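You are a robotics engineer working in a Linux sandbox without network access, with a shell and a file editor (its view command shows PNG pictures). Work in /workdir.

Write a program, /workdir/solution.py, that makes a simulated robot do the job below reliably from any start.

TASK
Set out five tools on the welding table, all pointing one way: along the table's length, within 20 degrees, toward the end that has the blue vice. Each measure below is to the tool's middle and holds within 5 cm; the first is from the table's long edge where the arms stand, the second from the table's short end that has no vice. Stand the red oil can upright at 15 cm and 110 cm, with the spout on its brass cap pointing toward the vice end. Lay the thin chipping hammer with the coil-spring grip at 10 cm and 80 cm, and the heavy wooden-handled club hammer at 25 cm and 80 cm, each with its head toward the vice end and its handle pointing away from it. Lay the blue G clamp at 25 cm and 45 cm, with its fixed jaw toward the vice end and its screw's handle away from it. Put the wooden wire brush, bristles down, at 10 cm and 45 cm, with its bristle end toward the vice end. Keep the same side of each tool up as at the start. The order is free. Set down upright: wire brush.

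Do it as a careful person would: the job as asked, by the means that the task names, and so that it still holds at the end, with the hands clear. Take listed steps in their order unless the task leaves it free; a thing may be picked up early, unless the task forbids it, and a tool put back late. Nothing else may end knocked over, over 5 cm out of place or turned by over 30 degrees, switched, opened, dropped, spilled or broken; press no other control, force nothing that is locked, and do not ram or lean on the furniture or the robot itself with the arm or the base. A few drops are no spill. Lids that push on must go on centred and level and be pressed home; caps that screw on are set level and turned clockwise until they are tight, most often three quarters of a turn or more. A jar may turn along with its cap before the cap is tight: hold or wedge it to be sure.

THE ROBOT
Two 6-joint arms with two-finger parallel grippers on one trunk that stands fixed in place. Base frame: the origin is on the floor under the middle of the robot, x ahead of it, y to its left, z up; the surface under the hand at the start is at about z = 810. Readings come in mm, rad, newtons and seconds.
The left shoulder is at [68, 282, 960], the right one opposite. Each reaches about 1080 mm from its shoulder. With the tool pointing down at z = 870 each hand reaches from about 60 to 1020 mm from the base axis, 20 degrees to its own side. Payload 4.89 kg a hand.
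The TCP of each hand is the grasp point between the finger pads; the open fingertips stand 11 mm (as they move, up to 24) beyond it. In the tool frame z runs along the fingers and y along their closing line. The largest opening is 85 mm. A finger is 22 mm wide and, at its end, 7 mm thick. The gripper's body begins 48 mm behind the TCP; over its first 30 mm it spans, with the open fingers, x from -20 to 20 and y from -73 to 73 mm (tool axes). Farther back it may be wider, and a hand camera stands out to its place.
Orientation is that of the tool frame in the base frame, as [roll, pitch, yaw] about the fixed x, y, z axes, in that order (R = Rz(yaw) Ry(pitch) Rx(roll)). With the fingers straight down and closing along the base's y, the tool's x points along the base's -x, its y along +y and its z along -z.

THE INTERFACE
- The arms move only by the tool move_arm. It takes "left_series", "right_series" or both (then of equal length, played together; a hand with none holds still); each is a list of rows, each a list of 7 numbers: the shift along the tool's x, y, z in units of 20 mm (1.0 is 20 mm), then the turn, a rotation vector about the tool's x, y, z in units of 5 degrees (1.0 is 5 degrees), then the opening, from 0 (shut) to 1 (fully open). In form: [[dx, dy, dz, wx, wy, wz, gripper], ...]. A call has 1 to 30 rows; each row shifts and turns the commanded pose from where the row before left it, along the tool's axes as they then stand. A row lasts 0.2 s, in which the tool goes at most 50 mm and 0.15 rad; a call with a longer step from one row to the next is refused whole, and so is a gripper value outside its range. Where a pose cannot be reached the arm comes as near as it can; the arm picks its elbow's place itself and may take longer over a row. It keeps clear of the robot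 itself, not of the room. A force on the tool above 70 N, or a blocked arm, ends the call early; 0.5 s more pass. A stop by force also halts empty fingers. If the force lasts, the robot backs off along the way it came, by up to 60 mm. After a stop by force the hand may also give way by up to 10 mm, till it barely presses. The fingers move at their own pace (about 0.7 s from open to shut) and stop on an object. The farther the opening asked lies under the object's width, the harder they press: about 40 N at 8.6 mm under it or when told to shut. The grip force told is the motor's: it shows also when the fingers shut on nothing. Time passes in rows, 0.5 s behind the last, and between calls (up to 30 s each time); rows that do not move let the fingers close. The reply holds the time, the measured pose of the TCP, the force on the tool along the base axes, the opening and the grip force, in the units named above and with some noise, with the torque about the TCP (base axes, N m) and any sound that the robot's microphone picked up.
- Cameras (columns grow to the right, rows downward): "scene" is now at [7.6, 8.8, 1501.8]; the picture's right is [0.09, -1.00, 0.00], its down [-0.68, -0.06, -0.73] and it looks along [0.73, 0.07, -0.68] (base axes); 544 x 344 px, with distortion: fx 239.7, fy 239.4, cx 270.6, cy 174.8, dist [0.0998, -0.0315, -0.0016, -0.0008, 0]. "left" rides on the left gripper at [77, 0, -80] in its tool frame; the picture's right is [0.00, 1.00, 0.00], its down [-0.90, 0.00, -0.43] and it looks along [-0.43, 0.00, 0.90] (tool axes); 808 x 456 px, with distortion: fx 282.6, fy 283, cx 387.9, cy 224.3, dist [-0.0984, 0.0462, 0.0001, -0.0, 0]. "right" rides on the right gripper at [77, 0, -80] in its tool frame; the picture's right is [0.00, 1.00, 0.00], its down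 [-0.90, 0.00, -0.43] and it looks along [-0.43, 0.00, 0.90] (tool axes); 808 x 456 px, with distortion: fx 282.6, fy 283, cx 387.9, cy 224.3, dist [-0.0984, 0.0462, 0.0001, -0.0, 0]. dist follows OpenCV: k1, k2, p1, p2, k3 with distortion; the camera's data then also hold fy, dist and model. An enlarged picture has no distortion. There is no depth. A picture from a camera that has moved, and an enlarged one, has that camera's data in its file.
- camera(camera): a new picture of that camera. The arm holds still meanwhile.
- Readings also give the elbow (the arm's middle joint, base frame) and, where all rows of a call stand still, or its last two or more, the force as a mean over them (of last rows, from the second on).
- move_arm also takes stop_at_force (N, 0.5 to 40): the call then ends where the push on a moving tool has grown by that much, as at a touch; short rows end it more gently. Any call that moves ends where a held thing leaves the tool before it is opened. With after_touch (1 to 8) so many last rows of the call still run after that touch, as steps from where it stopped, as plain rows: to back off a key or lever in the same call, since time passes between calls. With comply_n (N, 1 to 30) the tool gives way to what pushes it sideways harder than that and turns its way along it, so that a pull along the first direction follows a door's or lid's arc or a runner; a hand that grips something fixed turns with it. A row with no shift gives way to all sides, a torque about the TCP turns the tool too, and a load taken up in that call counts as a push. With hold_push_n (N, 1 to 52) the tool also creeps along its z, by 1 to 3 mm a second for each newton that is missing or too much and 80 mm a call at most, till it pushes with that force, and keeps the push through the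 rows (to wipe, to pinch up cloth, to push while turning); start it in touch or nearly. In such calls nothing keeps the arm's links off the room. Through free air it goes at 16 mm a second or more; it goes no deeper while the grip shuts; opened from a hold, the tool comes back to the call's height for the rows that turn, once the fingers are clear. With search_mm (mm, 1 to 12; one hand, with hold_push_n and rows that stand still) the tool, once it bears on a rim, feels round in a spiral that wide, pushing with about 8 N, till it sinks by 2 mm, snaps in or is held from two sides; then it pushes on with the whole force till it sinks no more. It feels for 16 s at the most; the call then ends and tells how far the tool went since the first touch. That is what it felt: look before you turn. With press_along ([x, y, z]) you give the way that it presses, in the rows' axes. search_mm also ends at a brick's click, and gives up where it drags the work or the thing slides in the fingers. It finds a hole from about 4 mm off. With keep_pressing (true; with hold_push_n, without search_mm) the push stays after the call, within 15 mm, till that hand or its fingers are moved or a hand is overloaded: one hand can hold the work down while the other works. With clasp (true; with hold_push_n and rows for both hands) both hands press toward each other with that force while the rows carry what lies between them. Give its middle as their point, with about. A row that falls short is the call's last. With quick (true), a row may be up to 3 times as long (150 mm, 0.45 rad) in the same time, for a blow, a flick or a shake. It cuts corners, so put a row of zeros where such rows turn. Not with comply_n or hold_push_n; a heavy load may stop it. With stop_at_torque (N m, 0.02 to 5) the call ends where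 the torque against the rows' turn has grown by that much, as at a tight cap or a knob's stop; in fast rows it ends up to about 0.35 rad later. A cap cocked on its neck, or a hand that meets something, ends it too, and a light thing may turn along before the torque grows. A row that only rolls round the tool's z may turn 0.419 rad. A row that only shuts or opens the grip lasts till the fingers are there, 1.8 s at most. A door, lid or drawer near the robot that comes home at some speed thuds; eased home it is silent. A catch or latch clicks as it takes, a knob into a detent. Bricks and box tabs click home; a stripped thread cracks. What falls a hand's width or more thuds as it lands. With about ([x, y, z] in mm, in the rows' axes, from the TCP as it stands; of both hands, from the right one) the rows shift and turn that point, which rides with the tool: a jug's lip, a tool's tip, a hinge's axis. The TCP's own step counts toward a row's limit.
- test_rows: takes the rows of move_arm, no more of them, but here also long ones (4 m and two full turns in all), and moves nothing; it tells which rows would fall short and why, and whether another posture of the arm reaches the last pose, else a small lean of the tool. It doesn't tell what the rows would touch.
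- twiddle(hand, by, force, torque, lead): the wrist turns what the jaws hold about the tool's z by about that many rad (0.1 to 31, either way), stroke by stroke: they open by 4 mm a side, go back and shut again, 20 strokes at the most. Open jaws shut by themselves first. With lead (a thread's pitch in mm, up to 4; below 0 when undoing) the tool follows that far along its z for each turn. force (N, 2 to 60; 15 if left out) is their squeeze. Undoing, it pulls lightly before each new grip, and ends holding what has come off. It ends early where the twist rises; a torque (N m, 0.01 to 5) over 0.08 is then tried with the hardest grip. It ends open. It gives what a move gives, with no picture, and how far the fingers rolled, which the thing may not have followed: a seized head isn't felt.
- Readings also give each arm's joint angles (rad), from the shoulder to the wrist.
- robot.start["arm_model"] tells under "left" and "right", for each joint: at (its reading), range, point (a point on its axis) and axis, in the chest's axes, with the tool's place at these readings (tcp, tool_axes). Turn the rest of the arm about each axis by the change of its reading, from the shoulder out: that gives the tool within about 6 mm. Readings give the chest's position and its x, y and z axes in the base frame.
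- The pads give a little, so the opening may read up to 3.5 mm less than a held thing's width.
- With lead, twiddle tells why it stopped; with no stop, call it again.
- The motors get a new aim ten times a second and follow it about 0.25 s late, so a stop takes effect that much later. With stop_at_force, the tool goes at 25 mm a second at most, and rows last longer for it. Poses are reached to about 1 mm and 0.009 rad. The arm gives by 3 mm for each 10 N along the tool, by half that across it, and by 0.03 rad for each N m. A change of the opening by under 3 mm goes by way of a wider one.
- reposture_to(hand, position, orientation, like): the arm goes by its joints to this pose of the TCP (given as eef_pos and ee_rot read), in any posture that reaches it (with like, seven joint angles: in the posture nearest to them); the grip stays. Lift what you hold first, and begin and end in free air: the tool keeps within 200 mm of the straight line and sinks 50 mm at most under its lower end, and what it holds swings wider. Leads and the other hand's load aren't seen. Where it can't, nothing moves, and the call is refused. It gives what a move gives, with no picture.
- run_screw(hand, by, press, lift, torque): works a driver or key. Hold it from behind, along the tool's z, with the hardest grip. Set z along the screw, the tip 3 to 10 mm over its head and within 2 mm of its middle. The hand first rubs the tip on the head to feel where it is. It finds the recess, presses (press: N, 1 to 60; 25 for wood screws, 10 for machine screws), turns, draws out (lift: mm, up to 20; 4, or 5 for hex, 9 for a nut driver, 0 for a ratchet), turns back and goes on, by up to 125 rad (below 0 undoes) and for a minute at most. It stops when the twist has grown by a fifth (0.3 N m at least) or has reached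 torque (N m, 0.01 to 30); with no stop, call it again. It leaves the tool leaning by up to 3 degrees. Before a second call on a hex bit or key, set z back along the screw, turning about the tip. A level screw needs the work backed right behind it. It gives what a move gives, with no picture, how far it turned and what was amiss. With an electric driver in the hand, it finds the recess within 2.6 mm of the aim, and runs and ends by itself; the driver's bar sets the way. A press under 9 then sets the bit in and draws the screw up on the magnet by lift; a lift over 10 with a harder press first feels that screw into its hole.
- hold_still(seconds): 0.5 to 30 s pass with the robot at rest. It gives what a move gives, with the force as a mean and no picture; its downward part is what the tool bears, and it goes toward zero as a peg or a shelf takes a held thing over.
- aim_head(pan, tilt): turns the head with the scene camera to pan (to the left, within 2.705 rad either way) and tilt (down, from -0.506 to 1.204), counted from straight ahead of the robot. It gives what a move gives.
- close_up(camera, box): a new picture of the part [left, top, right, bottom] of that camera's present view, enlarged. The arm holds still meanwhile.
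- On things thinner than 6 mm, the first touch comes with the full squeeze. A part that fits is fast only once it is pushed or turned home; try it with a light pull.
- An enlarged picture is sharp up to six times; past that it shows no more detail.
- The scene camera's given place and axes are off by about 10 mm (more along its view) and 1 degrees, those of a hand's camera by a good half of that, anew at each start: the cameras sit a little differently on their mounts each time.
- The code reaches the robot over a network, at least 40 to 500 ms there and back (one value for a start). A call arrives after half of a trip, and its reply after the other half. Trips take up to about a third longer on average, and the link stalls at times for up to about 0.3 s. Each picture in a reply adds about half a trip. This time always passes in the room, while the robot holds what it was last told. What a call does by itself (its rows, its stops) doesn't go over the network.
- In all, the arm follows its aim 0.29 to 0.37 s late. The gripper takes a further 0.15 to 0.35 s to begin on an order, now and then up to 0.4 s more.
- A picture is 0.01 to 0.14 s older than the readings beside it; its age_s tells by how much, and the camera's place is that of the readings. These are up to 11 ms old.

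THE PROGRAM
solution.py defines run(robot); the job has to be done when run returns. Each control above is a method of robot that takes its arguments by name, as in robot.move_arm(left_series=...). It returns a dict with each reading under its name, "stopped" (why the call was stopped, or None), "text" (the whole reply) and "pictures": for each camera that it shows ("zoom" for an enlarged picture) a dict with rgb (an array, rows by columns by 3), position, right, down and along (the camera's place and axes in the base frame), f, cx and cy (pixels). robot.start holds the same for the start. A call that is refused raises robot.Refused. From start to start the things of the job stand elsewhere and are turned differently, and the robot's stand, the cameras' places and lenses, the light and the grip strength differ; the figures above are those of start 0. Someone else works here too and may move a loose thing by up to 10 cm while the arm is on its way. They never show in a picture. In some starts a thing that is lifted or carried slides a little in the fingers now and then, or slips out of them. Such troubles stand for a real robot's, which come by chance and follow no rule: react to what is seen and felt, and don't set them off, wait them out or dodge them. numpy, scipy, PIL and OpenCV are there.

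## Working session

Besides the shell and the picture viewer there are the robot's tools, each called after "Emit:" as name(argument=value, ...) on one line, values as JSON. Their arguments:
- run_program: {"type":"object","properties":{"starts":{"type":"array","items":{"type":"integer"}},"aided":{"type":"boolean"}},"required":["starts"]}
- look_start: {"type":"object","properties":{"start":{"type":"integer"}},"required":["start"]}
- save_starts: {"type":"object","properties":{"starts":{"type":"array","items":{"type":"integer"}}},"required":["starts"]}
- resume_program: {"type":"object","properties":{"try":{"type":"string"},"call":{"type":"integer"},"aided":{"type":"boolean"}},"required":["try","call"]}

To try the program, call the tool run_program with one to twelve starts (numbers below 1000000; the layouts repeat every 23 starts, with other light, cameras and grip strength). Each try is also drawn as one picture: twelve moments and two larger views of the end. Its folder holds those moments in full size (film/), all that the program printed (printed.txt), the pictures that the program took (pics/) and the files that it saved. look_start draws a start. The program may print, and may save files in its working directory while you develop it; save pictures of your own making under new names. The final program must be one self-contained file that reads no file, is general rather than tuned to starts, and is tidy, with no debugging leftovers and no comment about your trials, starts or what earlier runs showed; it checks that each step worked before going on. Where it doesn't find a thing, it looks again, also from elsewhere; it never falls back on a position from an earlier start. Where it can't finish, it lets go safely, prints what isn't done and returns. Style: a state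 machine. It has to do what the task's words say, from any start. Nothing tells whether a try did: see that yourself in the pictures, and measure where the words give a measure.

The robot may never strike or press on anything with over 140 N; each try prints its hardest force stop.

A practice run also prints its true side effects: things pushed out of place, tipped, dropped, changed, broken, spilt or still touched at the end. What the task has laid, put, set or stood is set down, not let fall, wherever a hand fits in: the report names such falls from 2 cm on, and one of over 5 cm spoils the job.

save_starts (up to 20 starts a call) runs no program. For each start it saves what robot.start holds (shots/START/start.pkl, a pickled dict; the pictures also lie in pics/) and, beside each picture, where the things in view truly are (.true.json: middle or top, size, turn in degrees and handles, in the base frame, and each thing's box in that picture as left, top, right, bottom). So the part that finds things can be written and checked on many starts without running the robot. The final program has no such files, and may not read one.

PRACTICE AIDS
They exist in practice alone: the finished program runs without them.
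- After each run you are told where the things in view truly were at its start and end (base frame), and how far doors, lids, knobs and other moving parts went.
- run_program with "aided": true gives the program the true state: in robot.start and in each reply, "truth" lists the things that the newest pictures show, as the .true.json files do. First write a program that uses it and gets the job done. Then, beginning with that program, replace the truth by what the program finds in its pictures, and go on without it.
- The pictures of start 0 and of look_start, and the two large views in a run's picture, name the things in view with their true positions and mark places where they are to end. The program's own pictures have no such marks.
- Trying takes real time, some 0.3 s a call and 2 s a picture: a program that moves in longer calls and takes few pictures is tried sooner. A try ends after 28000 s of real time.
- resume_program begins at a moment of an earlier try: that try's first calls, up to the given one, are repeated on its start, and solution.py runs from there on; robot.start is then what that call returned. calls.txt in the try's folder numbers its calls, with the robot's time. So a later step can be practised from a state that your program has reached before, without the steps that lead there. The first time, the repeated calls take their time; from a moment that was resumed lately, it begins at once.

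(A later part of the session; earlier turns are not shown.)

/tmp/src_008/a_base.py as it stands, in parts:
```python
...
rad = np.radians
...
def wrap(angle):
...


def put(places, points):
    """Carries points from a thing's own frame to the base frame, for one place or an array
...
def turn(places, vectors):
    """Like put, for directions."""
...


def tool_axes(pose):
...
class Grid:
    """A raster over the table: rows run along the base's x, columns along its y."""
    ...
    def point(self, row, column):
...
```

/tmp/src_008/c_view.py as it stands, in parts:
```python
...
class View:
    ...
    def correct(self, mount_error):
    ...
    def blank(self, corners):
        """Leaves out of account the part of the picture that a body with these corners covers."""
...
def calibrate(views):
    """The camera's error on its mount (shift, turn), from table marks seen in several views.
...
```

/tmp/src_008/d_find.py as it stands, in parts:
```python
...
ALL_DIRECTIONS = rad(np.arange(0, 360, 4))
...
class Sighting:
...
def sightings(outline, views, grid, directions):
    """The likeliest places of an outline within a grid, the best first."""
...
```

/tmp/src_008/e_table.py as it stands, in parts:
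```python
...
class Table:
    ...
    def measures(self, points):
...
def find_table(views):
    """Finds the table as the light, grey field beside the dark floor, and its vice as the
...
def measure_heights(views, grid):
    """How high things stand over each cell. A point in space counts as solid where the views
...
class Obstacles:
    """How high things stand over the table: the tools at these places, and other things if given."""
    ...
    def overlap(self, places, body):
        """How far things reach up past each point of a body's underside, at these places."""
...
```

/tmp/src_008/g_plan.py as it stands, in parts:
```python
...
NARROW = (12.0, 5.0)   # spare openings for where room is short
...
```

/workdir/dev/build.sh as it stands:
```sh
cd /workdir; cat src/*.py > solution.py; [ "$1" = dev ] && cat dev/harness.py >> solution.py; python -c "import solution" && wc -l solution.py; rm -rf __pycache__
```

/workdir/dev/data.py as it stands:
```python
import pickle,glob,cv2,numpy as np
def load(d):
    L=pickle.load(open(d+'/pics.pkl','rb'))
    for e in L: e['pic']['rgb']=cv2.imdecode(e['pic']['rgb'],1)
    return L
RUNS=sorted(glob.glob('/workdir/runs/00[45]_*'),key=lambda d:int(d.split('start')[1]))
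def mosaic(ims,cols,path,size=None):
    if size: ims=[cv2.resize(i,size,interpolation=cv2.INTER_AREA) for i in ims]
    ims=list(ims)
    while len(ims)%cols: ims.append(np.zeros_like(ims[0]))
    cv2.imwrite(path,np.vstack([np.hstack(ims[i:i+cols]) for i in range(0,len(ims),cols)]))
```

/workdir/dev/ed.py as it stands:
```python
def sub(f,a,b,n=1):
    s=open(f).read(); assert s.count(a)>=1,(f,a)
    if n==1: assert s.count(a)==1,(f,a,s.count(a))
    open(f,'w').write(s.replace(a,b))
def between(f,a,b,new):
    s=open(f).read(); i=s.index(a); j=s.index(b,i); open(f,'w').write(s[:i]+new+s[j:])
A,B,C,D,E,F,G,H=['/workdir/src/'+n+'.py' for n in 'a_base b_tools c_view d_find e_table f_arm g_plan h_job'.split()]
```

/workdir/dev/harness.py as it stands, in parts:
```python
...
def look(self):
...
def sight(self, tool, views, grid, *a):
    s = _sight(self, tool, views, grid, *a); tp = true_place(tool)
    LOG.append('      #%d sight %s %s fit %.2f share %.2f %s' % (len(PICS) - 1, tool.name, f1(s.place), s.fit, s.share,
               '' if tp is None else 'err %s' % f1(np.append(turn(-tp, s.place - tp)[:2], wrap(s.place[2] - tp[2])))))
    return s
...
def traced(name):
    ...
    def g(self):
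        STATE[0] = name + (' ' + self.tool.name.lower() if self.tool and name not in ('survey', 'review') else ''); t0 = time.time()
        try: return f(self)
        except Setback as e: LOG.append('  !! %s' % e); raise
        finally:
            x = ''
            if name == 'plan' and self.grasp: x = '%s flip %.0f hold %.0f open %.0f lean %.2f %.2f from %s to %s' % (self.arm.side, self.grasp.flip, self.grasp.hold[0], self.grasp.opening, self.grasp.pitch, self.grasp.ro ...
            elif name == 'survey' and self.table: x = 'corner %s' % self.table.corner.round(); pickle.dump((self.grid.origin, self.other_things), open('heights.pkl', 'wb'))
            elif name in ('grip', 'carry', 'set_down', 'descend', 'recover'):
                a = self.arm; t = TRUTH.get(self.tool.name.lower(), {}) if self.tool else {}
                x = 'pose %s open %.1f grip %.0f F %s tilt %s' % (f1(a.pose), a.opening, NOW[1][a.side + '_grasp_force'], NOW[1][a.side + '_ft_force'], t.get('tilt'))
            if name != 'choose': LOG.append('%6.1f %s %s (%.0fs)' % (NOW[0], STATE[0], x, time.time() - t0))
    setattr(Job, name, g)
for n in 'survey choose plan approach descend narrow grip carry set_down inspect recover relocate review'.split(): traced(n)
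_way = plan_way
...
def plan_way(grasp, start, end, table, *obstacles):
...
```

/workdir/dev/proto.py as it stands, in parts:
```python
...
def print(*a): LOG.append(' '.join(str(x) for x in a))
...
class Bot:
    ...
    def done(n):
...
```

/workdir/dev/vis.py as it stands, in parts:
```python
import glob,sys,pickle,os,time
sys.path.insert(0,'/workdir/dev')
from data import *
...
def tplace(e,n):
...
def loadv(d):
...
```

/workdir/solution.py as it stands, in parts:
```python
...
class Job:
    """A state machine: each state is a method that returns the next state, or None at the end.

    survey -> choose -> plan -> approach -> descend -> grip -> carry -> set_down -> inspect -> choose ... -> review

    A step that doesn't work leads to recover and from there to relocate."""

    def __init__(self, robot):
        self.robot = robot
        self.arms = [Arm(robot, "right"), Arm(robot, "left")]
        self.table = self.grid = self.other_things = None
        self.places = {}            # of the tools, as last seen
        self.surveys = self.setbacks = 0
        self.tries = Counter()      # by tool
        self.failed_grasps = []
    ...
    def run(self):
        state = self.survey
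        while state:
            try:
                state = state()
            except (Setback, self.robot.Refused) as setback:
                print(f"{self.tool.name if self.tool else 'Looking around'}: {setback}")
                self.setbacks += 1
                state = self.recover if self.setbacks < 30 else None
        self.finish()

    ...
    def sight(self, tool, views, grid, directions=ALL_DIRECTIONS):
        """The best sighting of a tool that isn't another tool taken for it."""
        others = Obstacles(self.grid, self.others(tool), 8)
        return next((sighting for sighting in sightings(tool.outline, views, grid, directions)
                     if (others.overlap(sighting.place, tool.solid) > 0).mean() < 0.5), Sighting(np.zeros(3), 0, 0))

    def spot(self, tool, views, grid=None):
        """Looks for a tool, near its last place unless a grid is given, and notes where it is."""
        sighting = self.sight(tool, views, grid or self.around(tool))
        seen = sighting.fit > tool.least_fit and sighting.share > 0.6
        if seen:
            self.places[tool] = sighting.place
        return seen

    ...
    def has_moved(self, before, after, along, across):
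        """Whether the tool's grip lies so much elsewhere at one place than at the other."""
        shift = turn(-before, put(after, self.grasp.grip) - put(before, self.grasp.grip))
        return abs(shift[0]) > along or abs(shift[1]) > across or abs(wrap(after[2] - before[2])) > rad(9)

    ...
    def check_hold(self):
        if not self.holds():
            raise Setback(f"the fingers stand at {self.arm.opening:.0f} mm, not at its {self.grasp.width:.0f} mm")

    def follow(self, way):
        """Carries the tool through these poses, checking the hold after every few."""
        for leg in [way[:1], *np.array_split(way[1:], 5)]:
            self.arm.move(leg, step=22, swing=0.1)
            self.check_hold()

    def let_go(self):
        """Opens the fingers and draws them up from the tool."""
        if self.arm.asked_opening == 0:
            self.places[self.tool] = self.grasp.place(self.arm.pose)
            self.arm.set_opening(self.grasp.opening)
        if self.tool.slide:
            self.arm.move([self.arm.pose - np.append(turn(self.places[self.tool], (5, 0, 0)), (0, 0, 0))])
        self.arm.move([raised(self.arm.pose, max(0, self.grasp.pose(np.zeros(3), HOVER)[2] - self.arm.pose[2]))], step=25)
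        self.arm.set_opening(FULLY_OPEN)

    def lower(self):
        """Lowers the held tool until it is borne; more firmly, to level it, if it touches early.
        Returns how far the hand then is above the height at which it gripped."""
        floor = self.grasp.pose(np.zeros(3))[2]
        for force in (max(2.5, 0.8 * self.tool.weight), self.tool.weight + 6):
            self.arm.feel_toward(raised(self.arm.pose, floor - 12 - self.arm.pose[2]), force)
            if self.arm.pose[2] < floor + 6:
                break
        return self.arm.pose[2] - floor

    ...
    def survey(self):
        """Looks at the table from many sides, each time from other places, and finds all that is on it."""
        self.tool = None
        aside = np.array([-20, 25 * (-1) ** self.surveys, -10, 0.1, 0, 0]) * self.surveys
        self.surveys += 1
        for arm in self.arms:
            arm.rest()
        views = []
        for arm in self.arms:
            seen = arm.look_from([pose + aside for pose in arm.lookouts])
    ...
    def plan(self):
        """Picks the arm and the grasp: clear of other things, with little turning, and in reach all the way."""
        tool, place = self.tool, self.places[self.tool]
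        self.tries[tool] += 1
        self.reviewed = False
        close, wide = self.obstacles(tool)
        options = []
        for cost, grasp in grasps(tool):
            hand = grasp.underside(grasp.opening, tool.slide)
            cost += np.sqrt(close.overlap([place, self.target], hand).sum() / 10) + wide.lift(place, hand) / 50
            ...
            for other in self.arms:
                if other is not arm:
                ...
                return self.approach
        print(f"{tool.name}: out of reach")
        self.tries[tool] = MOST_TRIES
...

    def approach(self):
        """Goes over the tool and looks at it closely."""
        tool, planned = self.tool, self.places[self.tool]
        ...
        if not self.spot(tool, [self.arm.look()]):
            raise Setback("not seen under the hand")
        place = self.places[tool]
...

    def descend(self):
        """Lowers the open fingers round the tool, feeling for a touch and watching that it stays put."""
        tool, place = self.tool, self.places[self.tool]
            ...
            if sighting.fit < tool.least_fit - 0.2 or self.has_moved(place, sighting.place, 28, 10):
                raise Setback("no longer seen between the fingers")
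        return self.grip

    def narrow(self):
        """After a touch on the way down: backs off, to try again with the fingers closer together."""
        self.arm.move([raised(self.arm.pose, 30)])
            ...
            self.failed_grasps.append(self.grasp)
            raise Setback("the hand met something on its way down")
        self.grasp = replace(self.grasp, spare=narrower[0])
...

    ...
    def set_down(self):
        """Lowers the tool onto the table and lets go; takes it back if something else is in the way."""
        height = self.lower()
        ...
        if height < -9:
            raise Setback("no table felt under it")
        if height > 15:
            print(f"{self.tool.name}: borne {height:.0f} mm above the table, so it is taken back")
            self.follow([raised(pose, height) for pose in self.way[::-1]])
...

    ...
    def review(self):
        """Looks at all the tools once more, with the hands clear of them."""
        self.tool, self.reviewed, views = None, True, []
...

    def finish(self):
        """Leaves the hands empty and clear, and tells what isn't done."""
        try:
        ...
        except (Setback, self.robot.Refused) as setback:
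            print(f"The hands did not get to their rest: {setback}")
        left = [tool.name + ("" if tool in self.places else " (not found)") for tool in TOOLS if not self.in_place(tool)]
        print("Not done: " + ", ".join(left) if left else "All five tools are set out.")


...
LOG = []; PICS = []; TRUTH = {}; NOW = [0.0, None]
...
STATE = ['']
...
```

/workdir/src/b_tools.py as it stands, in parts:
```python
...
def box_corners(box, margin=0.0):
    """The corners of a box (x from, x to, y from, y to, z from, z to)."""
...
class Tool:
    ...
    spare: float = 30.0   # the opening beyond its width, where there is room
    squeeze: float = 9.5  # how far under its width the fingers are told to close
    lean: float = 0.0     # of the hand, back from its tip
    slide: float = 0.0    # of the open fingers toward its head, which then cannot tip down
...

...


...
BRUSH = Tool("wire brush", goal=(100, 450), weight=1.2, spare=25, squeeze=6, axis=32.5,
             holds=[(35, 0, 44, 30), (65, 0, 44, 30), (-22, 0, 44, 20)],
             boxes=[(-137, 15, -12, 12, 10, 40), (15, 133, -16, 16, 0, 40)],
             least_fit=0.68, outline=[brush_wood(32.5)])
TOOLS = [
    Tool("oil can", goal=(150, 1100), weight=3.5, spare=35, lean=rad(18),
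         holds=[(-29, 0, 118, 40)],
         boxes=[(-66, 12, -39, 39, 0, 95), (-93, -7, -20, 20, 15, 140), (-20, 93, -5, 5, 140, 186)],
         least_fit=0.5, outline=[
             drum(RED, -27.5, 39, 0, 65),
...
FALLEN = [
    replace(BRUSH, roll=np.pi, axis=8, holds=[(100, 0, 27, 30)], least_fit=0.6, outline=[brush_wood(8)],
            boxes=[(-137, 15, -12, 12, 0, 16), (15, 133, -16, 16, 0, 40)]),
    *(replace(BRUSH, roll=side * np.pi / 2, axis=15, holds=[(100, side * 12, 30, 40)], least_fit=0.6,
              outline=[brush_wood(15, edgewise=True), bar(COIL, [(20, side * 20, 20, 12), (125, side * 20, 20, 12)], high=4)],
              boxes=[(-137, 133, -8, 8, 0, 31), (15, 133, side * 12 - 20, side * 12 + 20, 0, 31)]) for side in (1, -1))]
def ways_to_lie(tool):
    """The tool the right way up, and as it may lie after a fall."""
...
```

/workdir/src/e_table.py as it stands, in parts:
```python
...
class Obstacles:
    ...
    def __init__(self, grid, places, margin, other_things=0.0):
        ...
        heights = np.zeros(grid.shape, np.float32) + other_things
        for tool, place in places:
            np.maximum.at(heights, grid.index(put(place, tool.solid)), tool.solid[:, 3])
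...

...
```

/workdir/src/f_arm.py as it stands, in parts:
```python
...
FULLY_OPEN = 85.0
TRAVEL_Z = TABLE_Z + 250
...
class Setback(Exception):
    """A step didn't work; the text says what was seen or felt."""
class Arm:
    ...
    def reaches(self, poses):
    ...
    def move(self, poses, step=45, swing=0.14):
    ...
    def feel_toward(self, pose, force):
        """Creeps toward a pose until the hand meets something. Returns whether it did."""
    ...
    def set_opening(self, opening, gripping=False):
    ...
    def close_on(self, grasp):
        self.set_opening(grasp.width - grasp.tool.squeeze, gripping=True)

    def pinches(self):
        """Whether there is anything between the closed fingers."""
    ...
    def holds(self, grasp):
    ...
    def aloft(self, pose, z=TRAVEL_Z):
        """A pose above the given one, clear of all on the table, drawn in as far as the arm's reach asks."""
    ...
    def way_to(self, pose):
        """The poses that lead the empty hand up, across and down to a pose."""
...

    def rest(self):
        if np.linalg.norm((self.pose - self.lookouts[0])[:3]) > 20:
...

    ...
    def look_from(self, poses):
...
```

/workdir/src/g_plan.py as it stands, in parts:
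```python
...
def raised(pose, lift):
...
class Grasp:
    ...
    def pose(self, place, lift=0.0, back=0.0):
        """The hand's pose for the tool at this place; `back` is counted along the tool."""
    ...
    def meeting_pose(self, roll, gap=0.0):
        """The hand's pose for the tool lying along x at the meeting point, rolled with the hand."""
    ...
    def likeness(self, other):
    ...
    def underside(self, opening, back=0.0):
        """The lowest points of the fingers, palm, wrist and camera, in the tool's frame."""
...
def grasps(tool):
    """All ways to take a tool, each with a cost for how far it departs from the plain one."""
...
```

```bash
cd /workdir && python - <<'EOF'
import sys; sys.path.insert(0,'dev')
from ed import *
sub(B,'''    squeeze: float = 9.5  # how far under its width the fingers are told to close
''','''    squeeze: float = 85.0  # how far under its width the fingers are told to close
''')
sub(F,'self.set_opening(grasp.width - grasp.tool.squeeze, gripping=True)','self.set_opening(max(grasp.width - grasp.tool.squeeze, 0), gripping=True)')
sub(F,'''    def rest(self):''','''    def back_off(self, distance):
        self.move([self.pose - np.append(distance * tool_axes(self.pose)[:, 2], (0, 0, 0))])

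    def rest(self):''')
EOF
cat > src/h_job.py <<'EOF'


# ---------------------------------------------------------------- the job

MOST_TRIES = 10      # for each tool
MOST_SURVEYS = 4
MOST_SETBACKS = 30
HOVER, LOW = 100.0, 45.0


class Job:
    """A state machine: each state is a method that returns the next state, or None at the end.

    survey -> choose -> plan -> approach -> descend -> grip -> carry -> set_down -> inspect -> choose ... -> review

    A touch in descend leads to narrow; a fallen tool is righted in hand_over, between two carries;
    any other step that doesn't work leads to recover and from there to relocate."""

    def __init__(self, robot):
        self.robot = robot
        self.arms = [Arm(robot, "right"), Arm(robot, "left")]
        self.table = self.grid = self.other_things = None
        self.places = {}            # of the tools, as last seen
        self.surveys = self.setbacks = 0
        self.tries = Counter()      # by the tool's name
        self.failed_grasps = []
        self.reviewed = False       # whether all tools were looked at since one was last handled
        self.tool = self.target = self.arm = self.grasp = self.way = None

    def run(self):
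        state = self.survey
        while state:
            try:
                state = state()
            except (Setback, self.robot.Refused) as setback:
                print(f"{self.tool.name if self.tool else 'Looking around'}: {setback}")
                self.setbacks += 1
                state = self.recover if self.setbacks < MOST_SETBACKS else None
        self.finish()

    # What is known

    def goal(self, tool):
        return self.table.place(*tool.goal)

    def in_place(self, tool):
        if tool.roll or tool not in self.places:
            return False
        off = self.places[tool] - self.goal(tool)
        return np.abs(off[:2]).max() < 28 and abs(wrap(off[2])) < rad(11)

    def others(self, tool):
        return {other: place for other, place in self.places.items() if other.name != tool.name}

    def note(self, tool, place):
        self.places = {**self.others(tool), tool: place}

    def obstacles(self, tool):
        return [Obstacles(self.grid, self.others(tool), margin, self.other_things) for margin in (5, 20)]

    def free_goal(self, tool):
        """The tool's goal or a place just beside it; None while another tool is in the way."""
        others = Obstacles(self.grid, self.others(tool), 15)
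        nudges = sorted(itertools.product((0, -8, 8, -16, 16), repeat=2), key=np.linalg.norm)
        targets = (self.table.place(*np.add(tool.goal, nudge)) for nudge in nudges)
        return next((target for target in targets if others.lift(target, tool.solid) == 0), None)

    def others_goals(self, tool, margin):
        return Obstacles(self.grid, {other: self.goal(other) for other in TOOLS if other.name != tool.name}, margin)

    def spare_place(self, tool):
        """The nearest place for the tool that is clear of all things and of the other tools' goals."""
        spots = np.array([(*self.table.place(from_edge, from_end)[:2], direction)
                          for from_edge in range(100, 451, 25) for from_end in range(150, 1201, 25)
                          for direction in (self.goal(tool)[2], self.places[tool][2])])
        taken = sum(obstacles.lift(spots, tool.solid) for obstacles in (*self.obstacles(tool), self.others_goals(tool, 25)))
        return spots[np.argmin(100 * taken + np.linalg.norm((spots - self.places[tool])[:, :2], axis=1))]

    # Looking

    def around(self, tool):
        return Grid(self.places[tool][:2] + np.array([(-240, -240), (240, 240)]), 2.5)

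    def sight(self, tool, views, grid, directions=ALL_DIRECTIONS):
        """The best sighting of a tool that isn't another tool taken for it."""
        others = Obstacles(self.grid, self.others(tool), 8)
        return next((sighting for sighting in sightings(tool.outline, views, grid, directions)
                     if (others.overlap(sighting.place, tool.solid) > 0).mean() < 0.5), Sighting(np.zeros(3), 0, 0))

    def spot(self, tool, views, grid=None):
        """Looks for a tool, near its last place unless a grid is given, and notes where it is.
        It takes several views to tell which way up it lies."""
        grid = grid or self.around(tool)
        found = {lying: self.sight(lying, views, grid) for lying in (ways_to_lie(tool) if len(views) > 1 else [tool])}
        tool = max(found, key=lambda lying: found[lying].weight)
        seen = found[tool].fit > tool.least_fit and found[tool].share > 0.6
        if seen:
            self.note(tool, found[tool].place)
        return seen

    def has_moved(self, before, after, along, across):
        """Whether the tool's grip lies so much elsewhere at one place than at the other."""
        shift = turn(-before, put(after, self.grasp.grip) - put(before, self.grasp.grip))
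        return abs(shift[0]) > along or abs(shift[1]) > across or abs(wrap(after[2] - before[2])) > rad(9)

    # Handling the tool

    def other_arm(self, arm):
        return next(other for other in self.arms if other is not arm)

    def options(self, close, wide):
        """The ways to move the tool: cost, arm, grasp, and its start and end as the wrist turns."""
        tool, place = self.tool, self.places[self.tool]
        for cost, grasp in grasps(tool):
            hand = grasp.underside(grasp.opening, tool.slide)
            cost += np.sqrt(close.overlap([place] if tool.roll else [place, self.target], hand).sum() / 10)
            cost += wide.lift(place, hand) / 50 + sum(grasp.likeness(failed) for failed in self.failed_grasps)
            first = wrap(place[2] + grasp.flip)
            last = 0.0 if tool.roll else wrap(self.target[2] + grasp.flip)
            for arm, heading in itertools.product(self.arms, (first, first - np.copysign(2 * np.pi, first))):
                stretch = max(np.linalg.norm(spot[:2] - arm.base) for spot in (place, self.target))
                rights_it = abs(wrap(tool.roll * np.cos(grasp.flip) - arm.mirror * abs(tool.roll))) < 0.1
                if abs(heading) < rad(215) and stretch < 1050 and rights_it:
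                    yield (cost + stretch / 200 + 0.6 * abs(heading) + 0.5 * abs(last - heading), arm, grasp,
                           np.append(place[:2], heading - grasp.flip), np.append(self.target[:2], last - grasp.flip))

    def check_hold(self):
        if not self.arm.holds(self.grasp):
            raise Setback(f"the fingers stand at {self.arm.opening:.0f} mm, not at its {self.grasp.width:.0f} mm")

    def follow(self, way):
        """Carries the tool through these poses, checking the hold after every few."""
        for first in range(-5, len(way), 6):
            self.arm.move(way[max(first, 0):first + 6], step=22, swing=0.1)
            self.check_hold()

    def bring(self):
        """Carries the tool from its place to above the target."""
        self.way = plan_way(self.grasp, self.places[self.tool], self.target, self.table, *self.obstacles(self.tool))
        self.follow(self.way)

    def lower(self):
        """Lowers the held tool until it is borne; more firmly, to level it, if it touches early.
        Returns how far the hand then is above the height at which it gripped."""
        floor = self.grasp.pose(np.zeros(3))[2]
        for force in (max(2.5, 0.8 * self.tool.weight), self.tool.weight + 6):
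            self.arm.feel_toward(raised(self.arm.pose, floor - 12 - self.arm.pose[2]), force)
            if self.arm.pose[2] < floor + 6:
                break
        return self.arm.pose[2] - floor

    def let_go(self):
        """Opens the fingers and draws them up from the tool."""
        if self.arm.gripping:
            self.note(self.tool, self.grasp.place(self.arm.pose))
            self.arm.set_opening(self.grasp.opening)
        if self.tool.slide:
            self.arm.move([self.arm.pose - np.append(turn(self.places[self.tool], (5, 0, 0)), (0, 0, 0))])
        self.arm.move([raised(self.arm.pose, max(0, self.grasp.pose(np.zeros(3), HOVER)[2] - self.arm.pose[2]))], step=25)
        self.arm.set_opening(FULLY_OPEN)

    def put_down_here(self):
        """Sets down whatever the fingers still hold, and lets go."""
        if self.arm.pinches():
            self.lower()
        self.let_go()

    # The states

    def survey(self):
        """Looks at the table from many sides, each time from other places, and finds all that is on it."""
        self.tool = None
        aside = np.array([-20, 25 * (-1) ** self.surveys, -10, 0.1, 0, 0]) * self.surveys
        self.surveys += 1
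        for arm in self.arms:
            arm.rest()
        views = []
        for arm in self.arms:
            seen = arm.look_from([pose + aside for pose in arm.lookouts])
            arm.rest()
            if arm.mount_error is None:
                arm.mount_error = calibrate(seen)
            if arm.mount_error is not None:
                for view in seen:
                    view.correct(arm.mount_error)
                views += seen
        if all(arm.mount_error is not None for arm in self.arms):
            self.table = self.table or find_table(views)
        if not self.table:
            return self.survey if self.surveys < MOST_SURVEYS else None

        corners = [self.table.place(from_edge, from_end) for from_edge in (-60, 720) for from_end in (-40, 1550)]
        self.grid, self.places = Grid(corners, 2.5), {}
        for tool in TOOLS:
            self.spot(tool, views, Grid(corners, 3.5))
        for (tool, place), view in itertools.product(self.places.items(), views):
            for box in tool.boxes:
                view.blank(put(place, box_corners(box, 5)))
        on_table = self.table.measures(self.grid.point(*np.indices(self.grid.shape))).min(-1) > 20
        under_tools = Obstacles(self.grid, self.places, 10).heights
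        self.other_things = measure_heights(views, self.grid) * on_table * ((under_tools == 0) | (under_tools > 100))
        return self.choose

    def choose(self):
        """Picks a tool that has fallen over or whose goal is free, or else one to be put out of the way."""
        if len(self.places) < len(TOOLS) and self.surveys < MOST_SURVEYS:
            return self.survey
        waiting = [tool for tool in TOOLS + FALLEN
                   if tool in self.places and not self.in_place(tool) and self.tries[tool.name] < MOST_TRIES]
        waiting.sort(key=lambda tool: sum(failed.tool is tool for failed in self.failed_grasps))
        for tool in waiting:
            target = MEETING_POINT if tool.roll else self.free_goal(tool)
            if target is not None:
                self.tool, self.target = tool, target
                return self.plan
        for tool in waiting:
            if self.others_goals(tool, 15).lift(self.places[tool], tool.solid) > 0:
                self.tool, self.target = tool, self.spare_place(tool)
                return self.plan
        return None if self.reviewed else self.review

    def plan(self):
        """Picks the arm and the grasp: clear of other things, with little turning, and in reach all the way."""
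        tool = self.tool
        self.tries[tool.name] += 1
        self.reviewed = False
        obstacles = self.obstacles(tool)
        for _, arm, grasp, start, end in sorted(self.options(*obstacles), key=lambda option: option[0])[:60]:
            self.other_arm(arm).rest()
            way = plan_way(grasp, start, end, self.table, *obstacles)
            if arm.reaches([*arm.way_to(grasp.pose(start, LOW + 25, tool.slide)), grasp.pose(start),
                            *way[::5], grasp.pose(end), grasp.pose(end, HOVER)]):
                self.arm, self.grasp, self.places[tool], self.target = arm, grasp, start, end
                return self.approach
        print(f"{tool.name}: out of reach")
        self.tries[tool.name] = MOST_TRIES
        return self.choose

    def approach(self):
        """Goes over the tool and looks at it closely."""
        tool, planned = self.tool, self.places[self.tool]
        way = self.arm.way_to(self.grasp.pose(planned, HOVER, tool.slide))
        if not self.arm.reaches(way):
            way = self.arm.way_to(self.grasp.pose(planned, LOW + 25, tool.slide))
        self.arm.move(way)
        if not self.spot(tool, [self.arm.look()]):
            raise Setback("not seen under the hand")
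        place = self.places[tool]
        place[2] = planned[2] + wrap(place[2] - planned[2])
        return self.choose if self.has_moved(planned, place, 15, 15) else self.descend

    def descend(self):
        """Lowers the open fingers round the tool, feeling for a touch and watching that it stays put."""
        tool, place = self.tool, self.places[self.tool]
        self.arm.move([np.append(self.grasp.pose(place, 0, tool.slide)[:2], self.arm.pose[2:])])
        self.arm.set_opening(self.grasp.opening)
        for lift in (LOW, 0):
            if self.arm.feel_toward(self.grasp.pose(place, lift, tool.slide), 6):
                return self.narrow
            sighting = self.sight(tool, [self.arm.look()], self.around(tool), place[2] + rad(np.arange(-24, 25, 4)))
            if sighting.fit < tool.least_fit - 0.2 or self.has_moved(place, sighting.place, 28, 10):
                raise Setback("no longer seen between the fingers")
        return self.grip

    def narrow(self):
        """After a touch on the way down: backs off, to try again with the fingers closer together."""
        self.arm.move([raised(self.arm.pose, 30)])
        narrower = [spare for spare in NARROW if spare < self.grasp.spare]
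        if not narrower:
            self.failed_grasps.append(self.grasp)
            raise Setback("the hand met something on its way down")
        self.grasp = replace(self.grasp, spare=narrower[0])
        return self.descend

    def grip(self):
        if self.tool.slide:
            self.arm.set_opening(min(self.grasp.opening, self.grasp.width + 10))
            self.arm.feel_toward(self.grasp.pose(self.places[self.tool]), 12)
        self.arm.close_on(self.grasp)
        if not self.arm.holds(self.grasp):
            self.failed_grasps.append(self.grasp)
        self.check_hold()
        return self.carry

    def carry(self):
        self.bring()
        return self.hand_over if self.tool.roll else self.set_down

    def hand_over(self):
        """Rights a fallen tool: this hand rolls it half of the way, the other takes it and rolls it the rest."""
        giver, taker, upright = self.arm, self.other_arm(self.arm), ways_to_lie(self.tool)[0]
        grasp = Grasp(upright, upright.holds[0], self.grasp.flip, upright.spare + 10, 0, 0)
        roll = taker.mirror * abs(self.tool.roll) / 2
        self.follow([self.grasp.meeting_pose(0), self.grasp.meeting_pose(roll)])
        taker.move([grasp.meeting_pose(-roll, 150)])
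        taker.set_opening(grasp.opening)
        taker.move([grasp.meeting_pose(-roll, 50)], step=22)
        if not taker.feel_toward(grasp.meeting_pose(-roll), 4):
            taker.close_on(grasp)
        if taker.holds(grasp):
            self.arm, self.grasp, self.tool = taker, replace(grasp, spare=upright.spare), upright
        empty = self.other_arm(self.arm)
        empty.set_opening(empty.opening + 20)
        empty.back_off(120)
        empty.set_opening(FULLY_OPEN)
        empty.rest()

        self.follow([self.grasp.meeting_pose(0)])
        place = self.grasp.place(self.arm.pose)
        self.note(self.tool, place)
        goal = self.free_goal(self.tool)
        self.target = self.spare_place(self.tool) if goal is None or self.tool.roll else goal
        self.target[2] = place[2] + wrap(self.target[2] - place[2])
        if self.tool.roll:
            self.bring()
            raise Setback("the other hand did not get hold of it")
        return self.carry

    def set_down(self):
        """Lowers the tool onto the table and lets go; takes it back if something else is in the way."""
        height = self.lower()
        self.check_hold()
        if height < -9:
            raise Setback("no table felt under it")
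        if height > 15:
            print(f"{self.tool.name}: borne {height:.0f} mm above the table, so it is taken back")
            self.follow([raised(pose, height) for pose in self.way[::-1]])
            self.put_down_here()
            return self.review
        self.let_go()
        return self.inspect

    def inspect(self):
        return self.choose if self.spot(self.tool, [self.arm.look()]) else self.relocate

    def recover(self):
        if not (self.tool and self.grasp and self.grasp.tool is self.tool):
            return self.survey if self.surveys < MOST_SURVEYS else None
        self.put_down_here()
        return self.relocate

    def relocate(self):
        """Looks for the tool again from higher up, and from further sides if need be."""
        arm, views = self.arm, []
        over = np.array([*self.places[self.tool][:2], 0, arm.pose[3], 0, 0])
        for asides in ([(0, -50, 0), (0, 50, 0)], [(0, 120, 0.5), (-60, -120, 1)]):
            views += arm.look_from([arm.aloft(over + (x, y, 0, -np.copysign(swing, over[3]), 0, 0), TRAVEL_Z + 50)
                                    for x, y, swing in asides])
            if self.spot(self.tool, views):
                return self.choose
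        self.places = self.others(self.tool)
        return self.choose

    def review(self):
        """Looks at all the tools once more, with the hands clear of them."""
        self.tool, self.reviewed, views = None, True, []
        for arm in self.arms:
            arm.rest()
        for arm in self.arms:
            views += arm.look_from(arm.lookouts[1:3])
            arm.rest()
        for tool in list(self.places):
            if not self.spot(tool, views):
                self.places = self.others(tool)
        return self.choose

    def finish(self):
        """Leaves the hands empty and clear, and tells what isn't done."""
        try:
            if self.arm and self.arm.asked_opening < FULLY_OPEN:
                self.put_down_here()
            for arm in self.arms:
                arm.rest()
        except (Setback, self.robot.Refused) as setback:
            print(f"The hands did not get to their rest: {setback}")
        found = {tool.name for tool in self.places}
        left = [tool.name + ("" if tool.name in found else " (not found)") for tool in TOOLS if not self.in_place(tool)]
        print("Not done: " + ", ".join(left) if left else "All five tools are set out.")


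def run(robot):
    Job(robot).run()
EOF
python - <<'EOF'
import sys; sys.path.insert(0,'/workdir/dev')
from ed import *
sub(E,'        for tool, place in places:','        for tool, place in places.items():')
h='/workdir/dev/harness.py'
sub(h,"grip carry set_down","grip carry hand_over set_down")
sub(h,"(len(PICS) - 1, tool.name,","(len(PICS) - 1, tool.name + ('@%d' % round(tool.roll * 57.3) if tool.roll else ''),")
sub(h,"('grip', 'carry',","('grip', 'carry', 'hand_over',")
EOF
sh dev/build.sh dev
cat > dev/t_fall.py <<'EOF'
import sys; sys.path.insert(0,'/workdir/dev')
from vis import *
d=sys.argv[1]; L=loadv(d)
for g in sys.argv[2:]:
    idx=eval(g); views=[L[i]['view'] for i in idx]; tp=tplace(L[idx[-1]],'wire brush') if 'wire brush' in L[idx[-1]]['truth'] else None
    grid=Grid(tp[:2]+np.array([(-240,-240),(240,240)]),2.5) if len(idx)<10 else Grid([(300,-780),(1050,800)],3.5)
    out=[]
    for t in ways_to_lie(BRUSH):
        s=sightings(t.outline,views,grid,ALL_DIRECTIONS)[0]
        out.append('%4d: %.2f/%.2f %s'%(t.roll*57.3,s.fit,s.share,np.round(np.append(turn(-tp,s.place-tp)[:2],wrap(s.place[2]-tp[2])*57.3)).astype(int).tolist()))
    print(g,'tilt',L[idx[-1]]['truth']['wire brush']['tilt'],' | '.join(out))
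EOF
python dev/t_fall.py runs/008_start6 "range(16)" [24] [25] [27] [28] [29] [30] [27,28] [27,31] "range(53,69)"
```

```text
1233 solution.py
range(16) tilt 0    0: 0.89/1.00 [0, 1, -1] |  180: 0.35/1.00 [1112, -221, -164] |   90: 0.35/1.00 [194, -169, -138] |  -90: 0.35/1.00 [202, -164, 42]
[24] tilt 0    0: 0.94/1.00 [-1, 1, 0] |  180: 0.87/1.00 [-33, 1, 0] |   90: 0.37/1.00 [-21, -5, -1] |  -90: 0.37/1.00 [-19, 7, 2]
[25] tilt 0    0: 0.93/1.00 [-1, 1, 0] |  180: 0.76/1.00 [-48, 1, 0] |   90: 0.34/1.00 [0, 7, 2] |  -90: 0.36/1.00 [-33, 7, -179]
[27] tilt 178    0: 0.83/1.00 [-3, 4, 1] |  180: 0.95/1.00 [1, 1, 0] |   90: 0.43/1.00 [7, -3, -3] |  -90: 0.44/1.00 [6, 7, 5]
[28] tilt 178    0: 0.77/0.91 [27, 1, 0] |  180: 0.94/1.00 [0, 0, 0] |   90: 0.40/1.00 [7, -2, 178] |  -90: 0.40/1.00 [7, -2, 178]
[29] tilt 178    0: 0.70/1.00 [34, 1, 0] |  180: 0.92/1.00 [0, 0, 0] |   90: 0.40/1.00 [8, -1, 179] |  -90: 0.40/1.00 [7, -1, 178]
[30] tilt 178    0: 0.57/0.94 [45, 1, 0] |  180: 0.83/1.00 [1, 0, 0] |   90: 0.41/1.00 [1, -1, -1] |  -90: 0.41/1.00 [-3, -1, 179]
[27,28] tilt 178    0: 0.73/1.00 [-3, 2, 0] |  180: 0.94/1.00 [1, 1, 0] |   90: 0.40/1.00 [5, -1, 178] |  -90: 0.40/1.00 [6, 6, 4]
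[27,31] tilt 178    0: 0.78/1.00 [-2, 2, 0] |  180: 0.94/1.00 [1, 1, 0] |   90: 0.78/0.29 [225, -89, 43] |  -90: 0.42/1.00 [9, 5, 4]
range(53,69) tilt 178    0: 0.42/1.00 [19, -1, 0] |  180: 0.82/1.00 [-1, 0, 0] |   90: 0.49/1.00 [0, -7, -3] |  -90: 0.41/1.00 [1, -5, 179]
```

Emit:
resume_program(try="008_start6", call=96, aided=true)

```text
start 6: the program ran to its end; ended at 383 s after 115 calls; force stops 0; side effects: none; picture: runs/009_start6/film.png
truly, at the start (base frame, mm): oil can middle [668.0, -329.0, 903.0], turned 175.0 degrees; welding table top [730.0, -150.0, 810.0], turned -90.0 degrees; chipping hammer middle [625.0, -76.0, 822.0], turned 34.0 degrees; club hammer middle [615.0, 231.0, 830.0], turned -62.0 degrees; g clamp middle [600.0, 460.0, 823.0], turned 175.0 degrees; wire brush middle [820.0, 414.0, 830.0], turned -105.0 degrees; stem beam clamp lever middle [760.0, -163.0, 918.0], turned to 0.0 degrees (shut 0.0, open 60.0); stem beam clamp arm middle [760.0, -225.0, 869.0], turned to 0.0 degrees (shut -2.0, open 82.0); spattered gas nozzle middle [652.0, -412.0, 827.0], turned -120.0 degrees; clamped stem beam middle [799.0, -240.0, 830.0], turned 0.0 degrees; cotton rag middle [480.0, 630.0, 813.0]
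truly, at the end (base frame, mm): oil can middle [482.0, -334.0, 903.0], turned 89.0 degrees; welding table top [730.0, -150.0, 810.0], turned -90.0 degrees; chipping hammer middle [434.0, -34.0, 822.0], turned -90.0 degrees; club hammer middle [580.0, -37.0, 830.0], turned -90.0 degrees; g clamp middle [583.0, 314.0, 823.0], turned -90.0 degrees; wire brush middle [433.0, 319.0, 830.0], turned -90.0 degrees; square offcut middle [450.0, -600.0, 830.0], turned -90.0 degrees; square offcut middle [450.0, -700.0, 830.0], turned -90.0 degrees; cotton rag middle [480.0, 630.0, 813.0]; test plate middle [640.0, -650.0, 812.0], turned -86.0 degrees; thick plate middle [450.0, -850.0, 815.0], turned -90.0 degrees; torch trigger middle [711.0, -557.0, 827.0], slid to -0.0 (shut 0.0, open 5.0)
truly, parts that move: stem beam clamp lever turns from 0 (shut) to 60 (open) degrees: 0 at the start, 0 to 0 on the way, 0 at the end; stem beam clamp arm turns from -2 (shut) to 82 (open) degrees: 0 at the start, 0 to 0 on the way, 0 at the end; torch trigger slides from 0 (shut) to 5 (open) mm: -0 at the start, -0 to -0 on the way, -0 at the end; head beam clamp arm turns from -2 (shut) to 82 (open) degrees: 0 at the start, 0 to 0 on the way, 0 at the end; head beam clamp lever turns from 0 (shut) to 60 (open) degrees: 0 at the start, 0 to 0 on the way, 0 at the end; earth clamp magnet switch turns from 0 (shut) to 90 (open) degrees: 0 at the start, 0 to 0 on the way, 0 at the end; square end beam clamp arm turns from -2 (shut) to 82 (open) degrees: 0 at the start, 0 to 0 on the way, 0 at the end; square end beam clamp lever turns from 0 (shut) to 60 (open) degrees: 0 at the start, 0 to 0 on the way, 0 at the end
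All five tools are set out.
```

```bash
cd /workdir && grep -vE "sight (oil|chip|club|G)" runs/009_start6/log.txt | tail -26 | cut -c1-150; ls runs/009_start6/film; tail -60 runs/009_start6/calls.txt | awk '{printf "%s:%s ",$1,$2}'
```

```text
 283.7 set_down wire brush pose [432, 284, 954, 90, 0, 0] open 85.1 grip 0 F [-1.1, 0.6, -1.2] tilt 0 (10s)
      #19 sight wire brush [434, 319, -90] fit 0.94 share 1.00 err [0, 1, 0]
 283.7 inspect wire brush  (3s)
 283.7 plan club hammer left flip 0 hold 82 open 56 lean 0.00 0.00 from [616, 230, -63] to [581, -32, -90] (1s)
 290.9 approach club hammer  (9s)
 300.8 descend club hammer pose [649, 172, 837, -62, 0, 0] open 56.1 grip 0 F [0.2, -0.5, -0.8] tilt 0 (17s)
 306.0 grip club hammer pose [654, 159, 836, -62, 0, 0] open 26.2 grip 23 F [-0.8, -1.0, 1.2] tilt 0 (7s)
      lifts [22, 22, 22, 22, 22, 22, 22, 22, 22, 22, 22, 22, 22, 22, 22, 22] bend [599, 99, -76]
 317.7 carry club hammer pose [580, -115, 860, -90, 0, 0] open 26.2 grip 23 F [0.9, 0.1, -10.7] tilt 0 (20s)
      lowered to -0.5 open 26.2
 325.6 set_down club hammer pose [579, -110, 937, -90, 0, 0] open 85.0 grip 0 F [-0.7, 0.3, -0.2] tilt 0 (10s)
 325.6 inspect club hammer  (2s)
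 325.6 plan g clamp left flip 3 hold 8 open 50 lean 0.00 0.00 from [601, 459, -185] to [582, 318, -90] (2s)
 331.4 approach g clamp  (8s)
 341.0 descend g clamp pose [591, 422, 837, -5, 0, 0] open 50.2 grip 0 F [-0.4, -0.7, 0.1] tilt 0 (13s)
 343.2 grip g clamp pose [592, 423, 837, -5, 0, 0] open 21.6 grip 23 F [0.4, 0.0, 0.6] tilt 0 (3s)
      lifts [22, 22, 29, 29, 29, 22, 22, 22, 22, 22, 22, 22, 22, 22, 22, 22] bend [643, 389, -138]
 354.9 carry g clamp pose [621, 310, 858, 90, 0, 0] open 21.6 grip 23 F [0.2, 0.8, -4.3] tilt 0 (14s)
      lowered to -0.1 open 21.6
 361.8 set_down g clamp pose [620, 309, 937, 90, 0, 0] open 85.2 grip 0 F [0.2, 0.4, 0.0] tilt 0 (7s)
 361.8 inspect g clamp  (2s)
      #31 sight wire brush [434, 318, -90] fit 0.94 share 1.00 err [1, 1, 0]
      #31 sight wire brush@180 [436, 335, -90] fit 0.84 share 1.00 err [-16, 3, 0]
      #31 sight wire brush@90 [439, 321, -87] fit 0.38 share 1.00 err [-2, 6, 3]
      #31 sight wire brush@-90 [440, 318, -87] fit 0.37 share 1.00 err [1, 7, 3]
 382.8 review  (37s)
00_0s.png
01_17s.png
02_37s.png
03_77s.png
04_97s.png
05_119s.png
06_141s.png
07_173s.png
08_206s.png
09_277s.png
10_327s.png
11_383s.png
152:283.7 153:283.8 154:284.8 155:284.8 156:290.9 157:290.9 158:292.7 159:294.4 160:297.4 161:297.5 162:300.8 163:300.8 164:302.9 165:304.4 166:306.0 167:307.5 168:309.5 169:311.6 170:313.6 171:315.7 172:317.7 173:319.9 174:321.3 175:322.4 176:324.0 177:325.6 178:325.7 179:326.9 180:326.9 181:331.4 182:331.4 183:333.1 184:334.8 185:337.8 186:337.9 187:341.0 188:341.0 189:343.2 190:344.5 191:346.6 192:348.6 193:350.7 194:352.8 195:354.9 196:356.7 197:358.4 198:360.1 199:361.8 200:361.8 201:366.5 202:368.6 203:368.6 204:370.9 205:371.0 206:374.7 207:376.8 208:376.9 209:379.2 210:379.2 211:382.8 
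```

View /workdir/runs/009_start6/film.png

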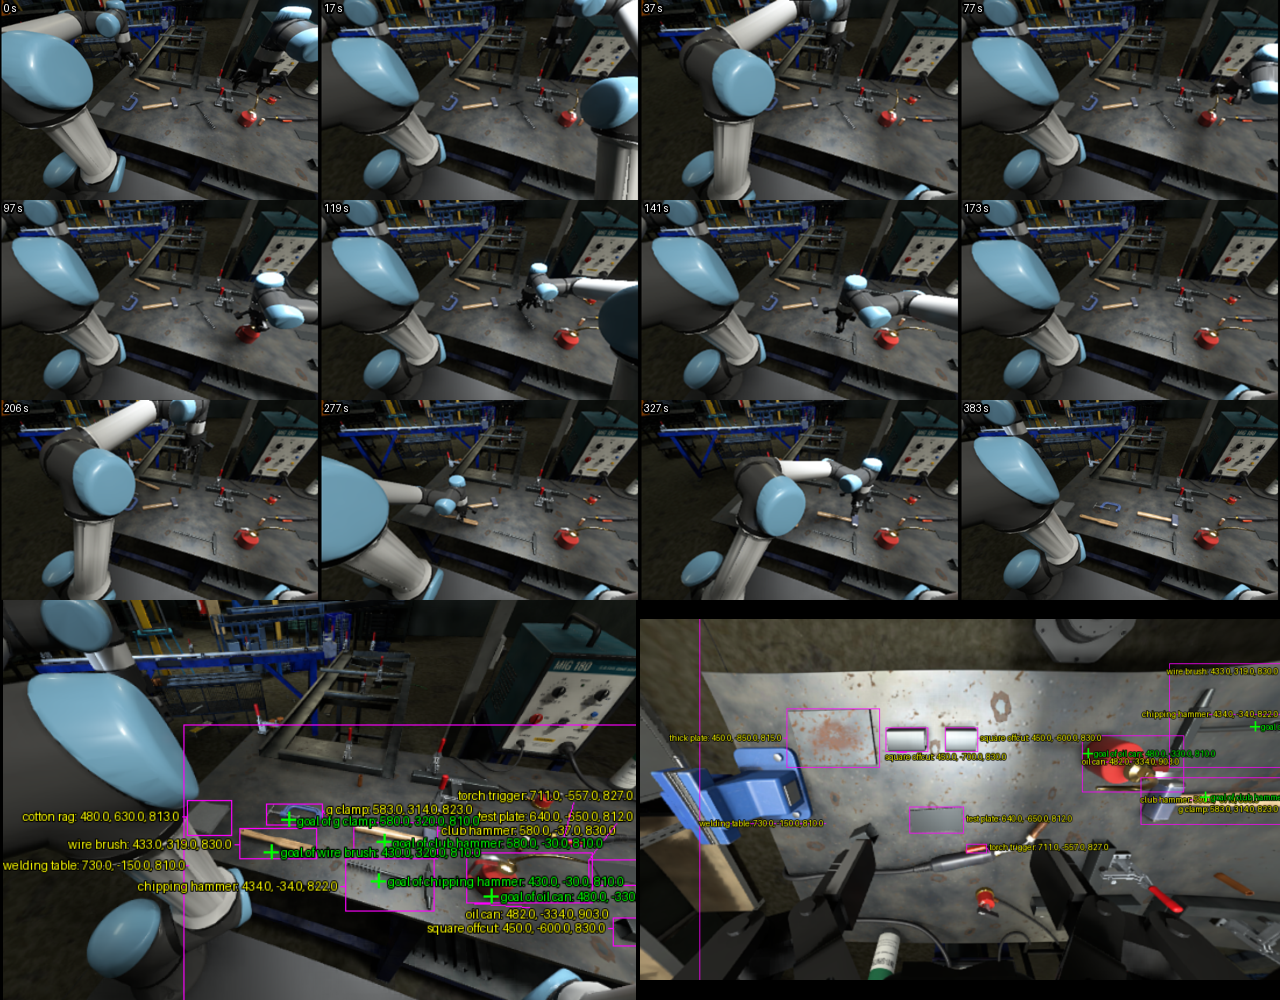

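```bash
cd /workdir && grep -vE "sight (oil|chip|club|G)" runs/009_start6/log.txt | head -22 | cut -c1-150; sed -n 90,160p runs/009_start6/calls.txt | awk '{printf "%s:%s%s ",$1,$2,substr($4,1,1)}'
```

```text
      #15 sight wire brush [817, 414, -106] fit 0.91 share 1.00 err [1, 1, -1]
      #15 sight wire brush@180 [826, 428, -105] fit 0.51 share 1.00 err [-15, 6, 0]
      #15 sight wire brush@90 [608, 265, 117] fit 0.36 share 1.00 err [199, -163, -138]
      #15 sight wire brush@-90 [610, 261, -63] fit 0.36 share 1.00 err [202, -160, 42]
 219.2 survey corner [334. 769.] (152s)
 219.2 plan wire brush left flip 3 hold 35 open 55 lean 0.00 0.00 from [817, 414, -106] to [432, 319, -90] (33s)
      #16 sight wire brush [818, 415, -105] fit 0.95 share 1.00 err [0, 1, 0]
 252.9 approach wire brush  (9s)
      #17 sight wire brush [818, 415, -105] fit 0.93 share 1.00 err [0, 1, 0]
      #18 sight wire brush [817, 413, -105] fit 0.89 share 0.69 err [2, 1, 0]
 262.5 descend wire brush pose [809, 381, 853, 75, 0, 0] open 55.3 grip 0 F [0.4, -0.1, -0.5] tilt 0 (18s)
 265.0 grip wire brush pose [809, 381, 853, 75, 0, 0] open 30.0 grip 14 F [0.5, 0.6, 0.2] tilt 0 (3s)
      lifts [22, 22, 22, 22, 32, 39, 58, 58, 58, 58, 58, 58, 58, 39, 39, 22] bend [625, 367, -90]
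 277.1 carry wire brush pose [434, 284, 874, 90, 0, 0] open 30.0 grip 14 F [0.7, 0.1, -1.1] tilt 0 (23s)
      lowered to 3.3 open 30.0
 283.7 set_down wire brush pose [432, 284, 954, 90, 0, 0] open 85.1 grip 0 F [-1.1, 0.6, -1.2] tilt 0 (10s)
      #19 sight wire brush [434, 319, -90] fit 0.94 share 1.00 err [0, 1, 0]
 283.7 inspect wire brush  (3s)
 283.7 plan club hammer left flip 0 hold 82 open 56 lean 0.00 0.00 from [616, 230, -63] to [581, -32, -90] (1s)
 290.9 approach club hammer  (9s)
 300.8 descend club hammer pose [649, 172, 837, -62, 0, 0] open 56.1 grip 0 F [0.2, -0.5, -0.8] tilt 0 (17s)
 306.0 grip club hammer pose [654, 159, 836, -62, 0, 0] open 26.2 grip 23 F [-0.8, -1.0, 1.2] tilt 0 (7s)
90:160.9m 91:161.0c 92:162.8m 93:164.0m 94:165.7m 95:167.3m 96:168.9m 97:172.6m 98:173.9m 99:173.9c 100:176.1m 101:176.1c 102:178.5m 103:178.5c 104:181.4m 105:181.5c 106:184.4m 107:184.5c 108:186.4m 109:186.4c 110:188.5m 111:188.6c 112:191.5m 113:191.6c 114:194.7m 115:198.4m 116:198.5c 117:200.6m 118:200.7c 119:203.0m 120:203.0c 121:206.0m 122:206.0c 123:209.0m 124:209.0c 125:210.9m 126:211.0c 127:213.0m 128:213.1c 129:216.0m 130:216.0c 131:219.2m 132:249.2t 133:249.3t 134:252.9m 135:253.0c 136:254.7m 137:256.1m 138:259.3m 139:259.4c 140:262.5m 141:262.5c 142:265.0m 143:266.5m 144:268.5m 145:270.8m 146:272.8m 147:274.9m 148:277.1m 149:279.0m 150:280.4m 151:282.1m 152:283.7m 153:283.8c 154:284.8t 155:284.8t 156:290.9m 157:290.9c 158:292.7m 159:294.4m 160:297.4m 
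```

```bash
cd /workdir && cat > dev/fliptest.py <<'EOF'


# ---- practice script: lays the brush on its back and sides, then lets the job right it
def drive(job, state, until):
    while state and state.__name__ not in until:
        try: state = state()
        except Setback as e: state = job.recover
    return state
def brush_of(job): return next(t for t in job.places if t.name == 'wire brush')
def lay(job, k, spot):
    global ways_to_lie
    real, f = ways_to_lie, FALLEN[k]
    src = replace(BRUSH, roll=-f.roll, holds=[(100, 0, 44, 30)], outline=[BRUSH.outline])
    dst = replace(f, roll=0.0, holds=[(35, *f.holds[0][1:])], outline=[f.outline])
    LOG.append('=== lay as %d' % (f.roll * 57.3))
    job.note(src, job.places[BRUSH]); job.tool, job.target = src, MEETING_POINT; job.tries.clear()
    ways_to_lie = lambda t: [dst] if STATE[0].startswith('hand_over') else real(t)
    job.free_goal = lambda t: job.table.place(*spot)
    st = drive(job, job.plan, ('inspect', 'choose', 'relocate'))
    ways_to_lie = real; del job.free_goal
    drive(job, job.relocate, ('choose',))
    LOG.append('=== laid: seen as %d, truly %s' % (brush_of(job).roll * 57.3, TRUTH.get('wire brush')))
def right(job):
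    for _ in range(4):
        t = brush_of(job)
        if not t.roll: break
        job.tool, job.target = t, MEETING_POINT
        drive(job, job.plan, ('choose',))
    LOG.append('=== righted: %s' % TRUTH.get('wire brush'))
def script(job):
    job.survey()
    for k, spot in ((0, (110, 470)), (1, (100, 800)), (2, (110, 470))):
        job.note(BRUSH, job.places[BRUSH])
        if Obstacles(job.grid, job.others(BRUSH), 25).lift(job.table.place(*spot), BRUSH.solid) > 0: spot = job.table.measures(job.spare_place(BRUSH))
        lay(job, k, spot); right(job)
    job.finish()
Job.run = script
EOF
sh dev/build.sh dev; cat dev/fliptest.py >> solution.py
```

```text
1233 solution.py
```

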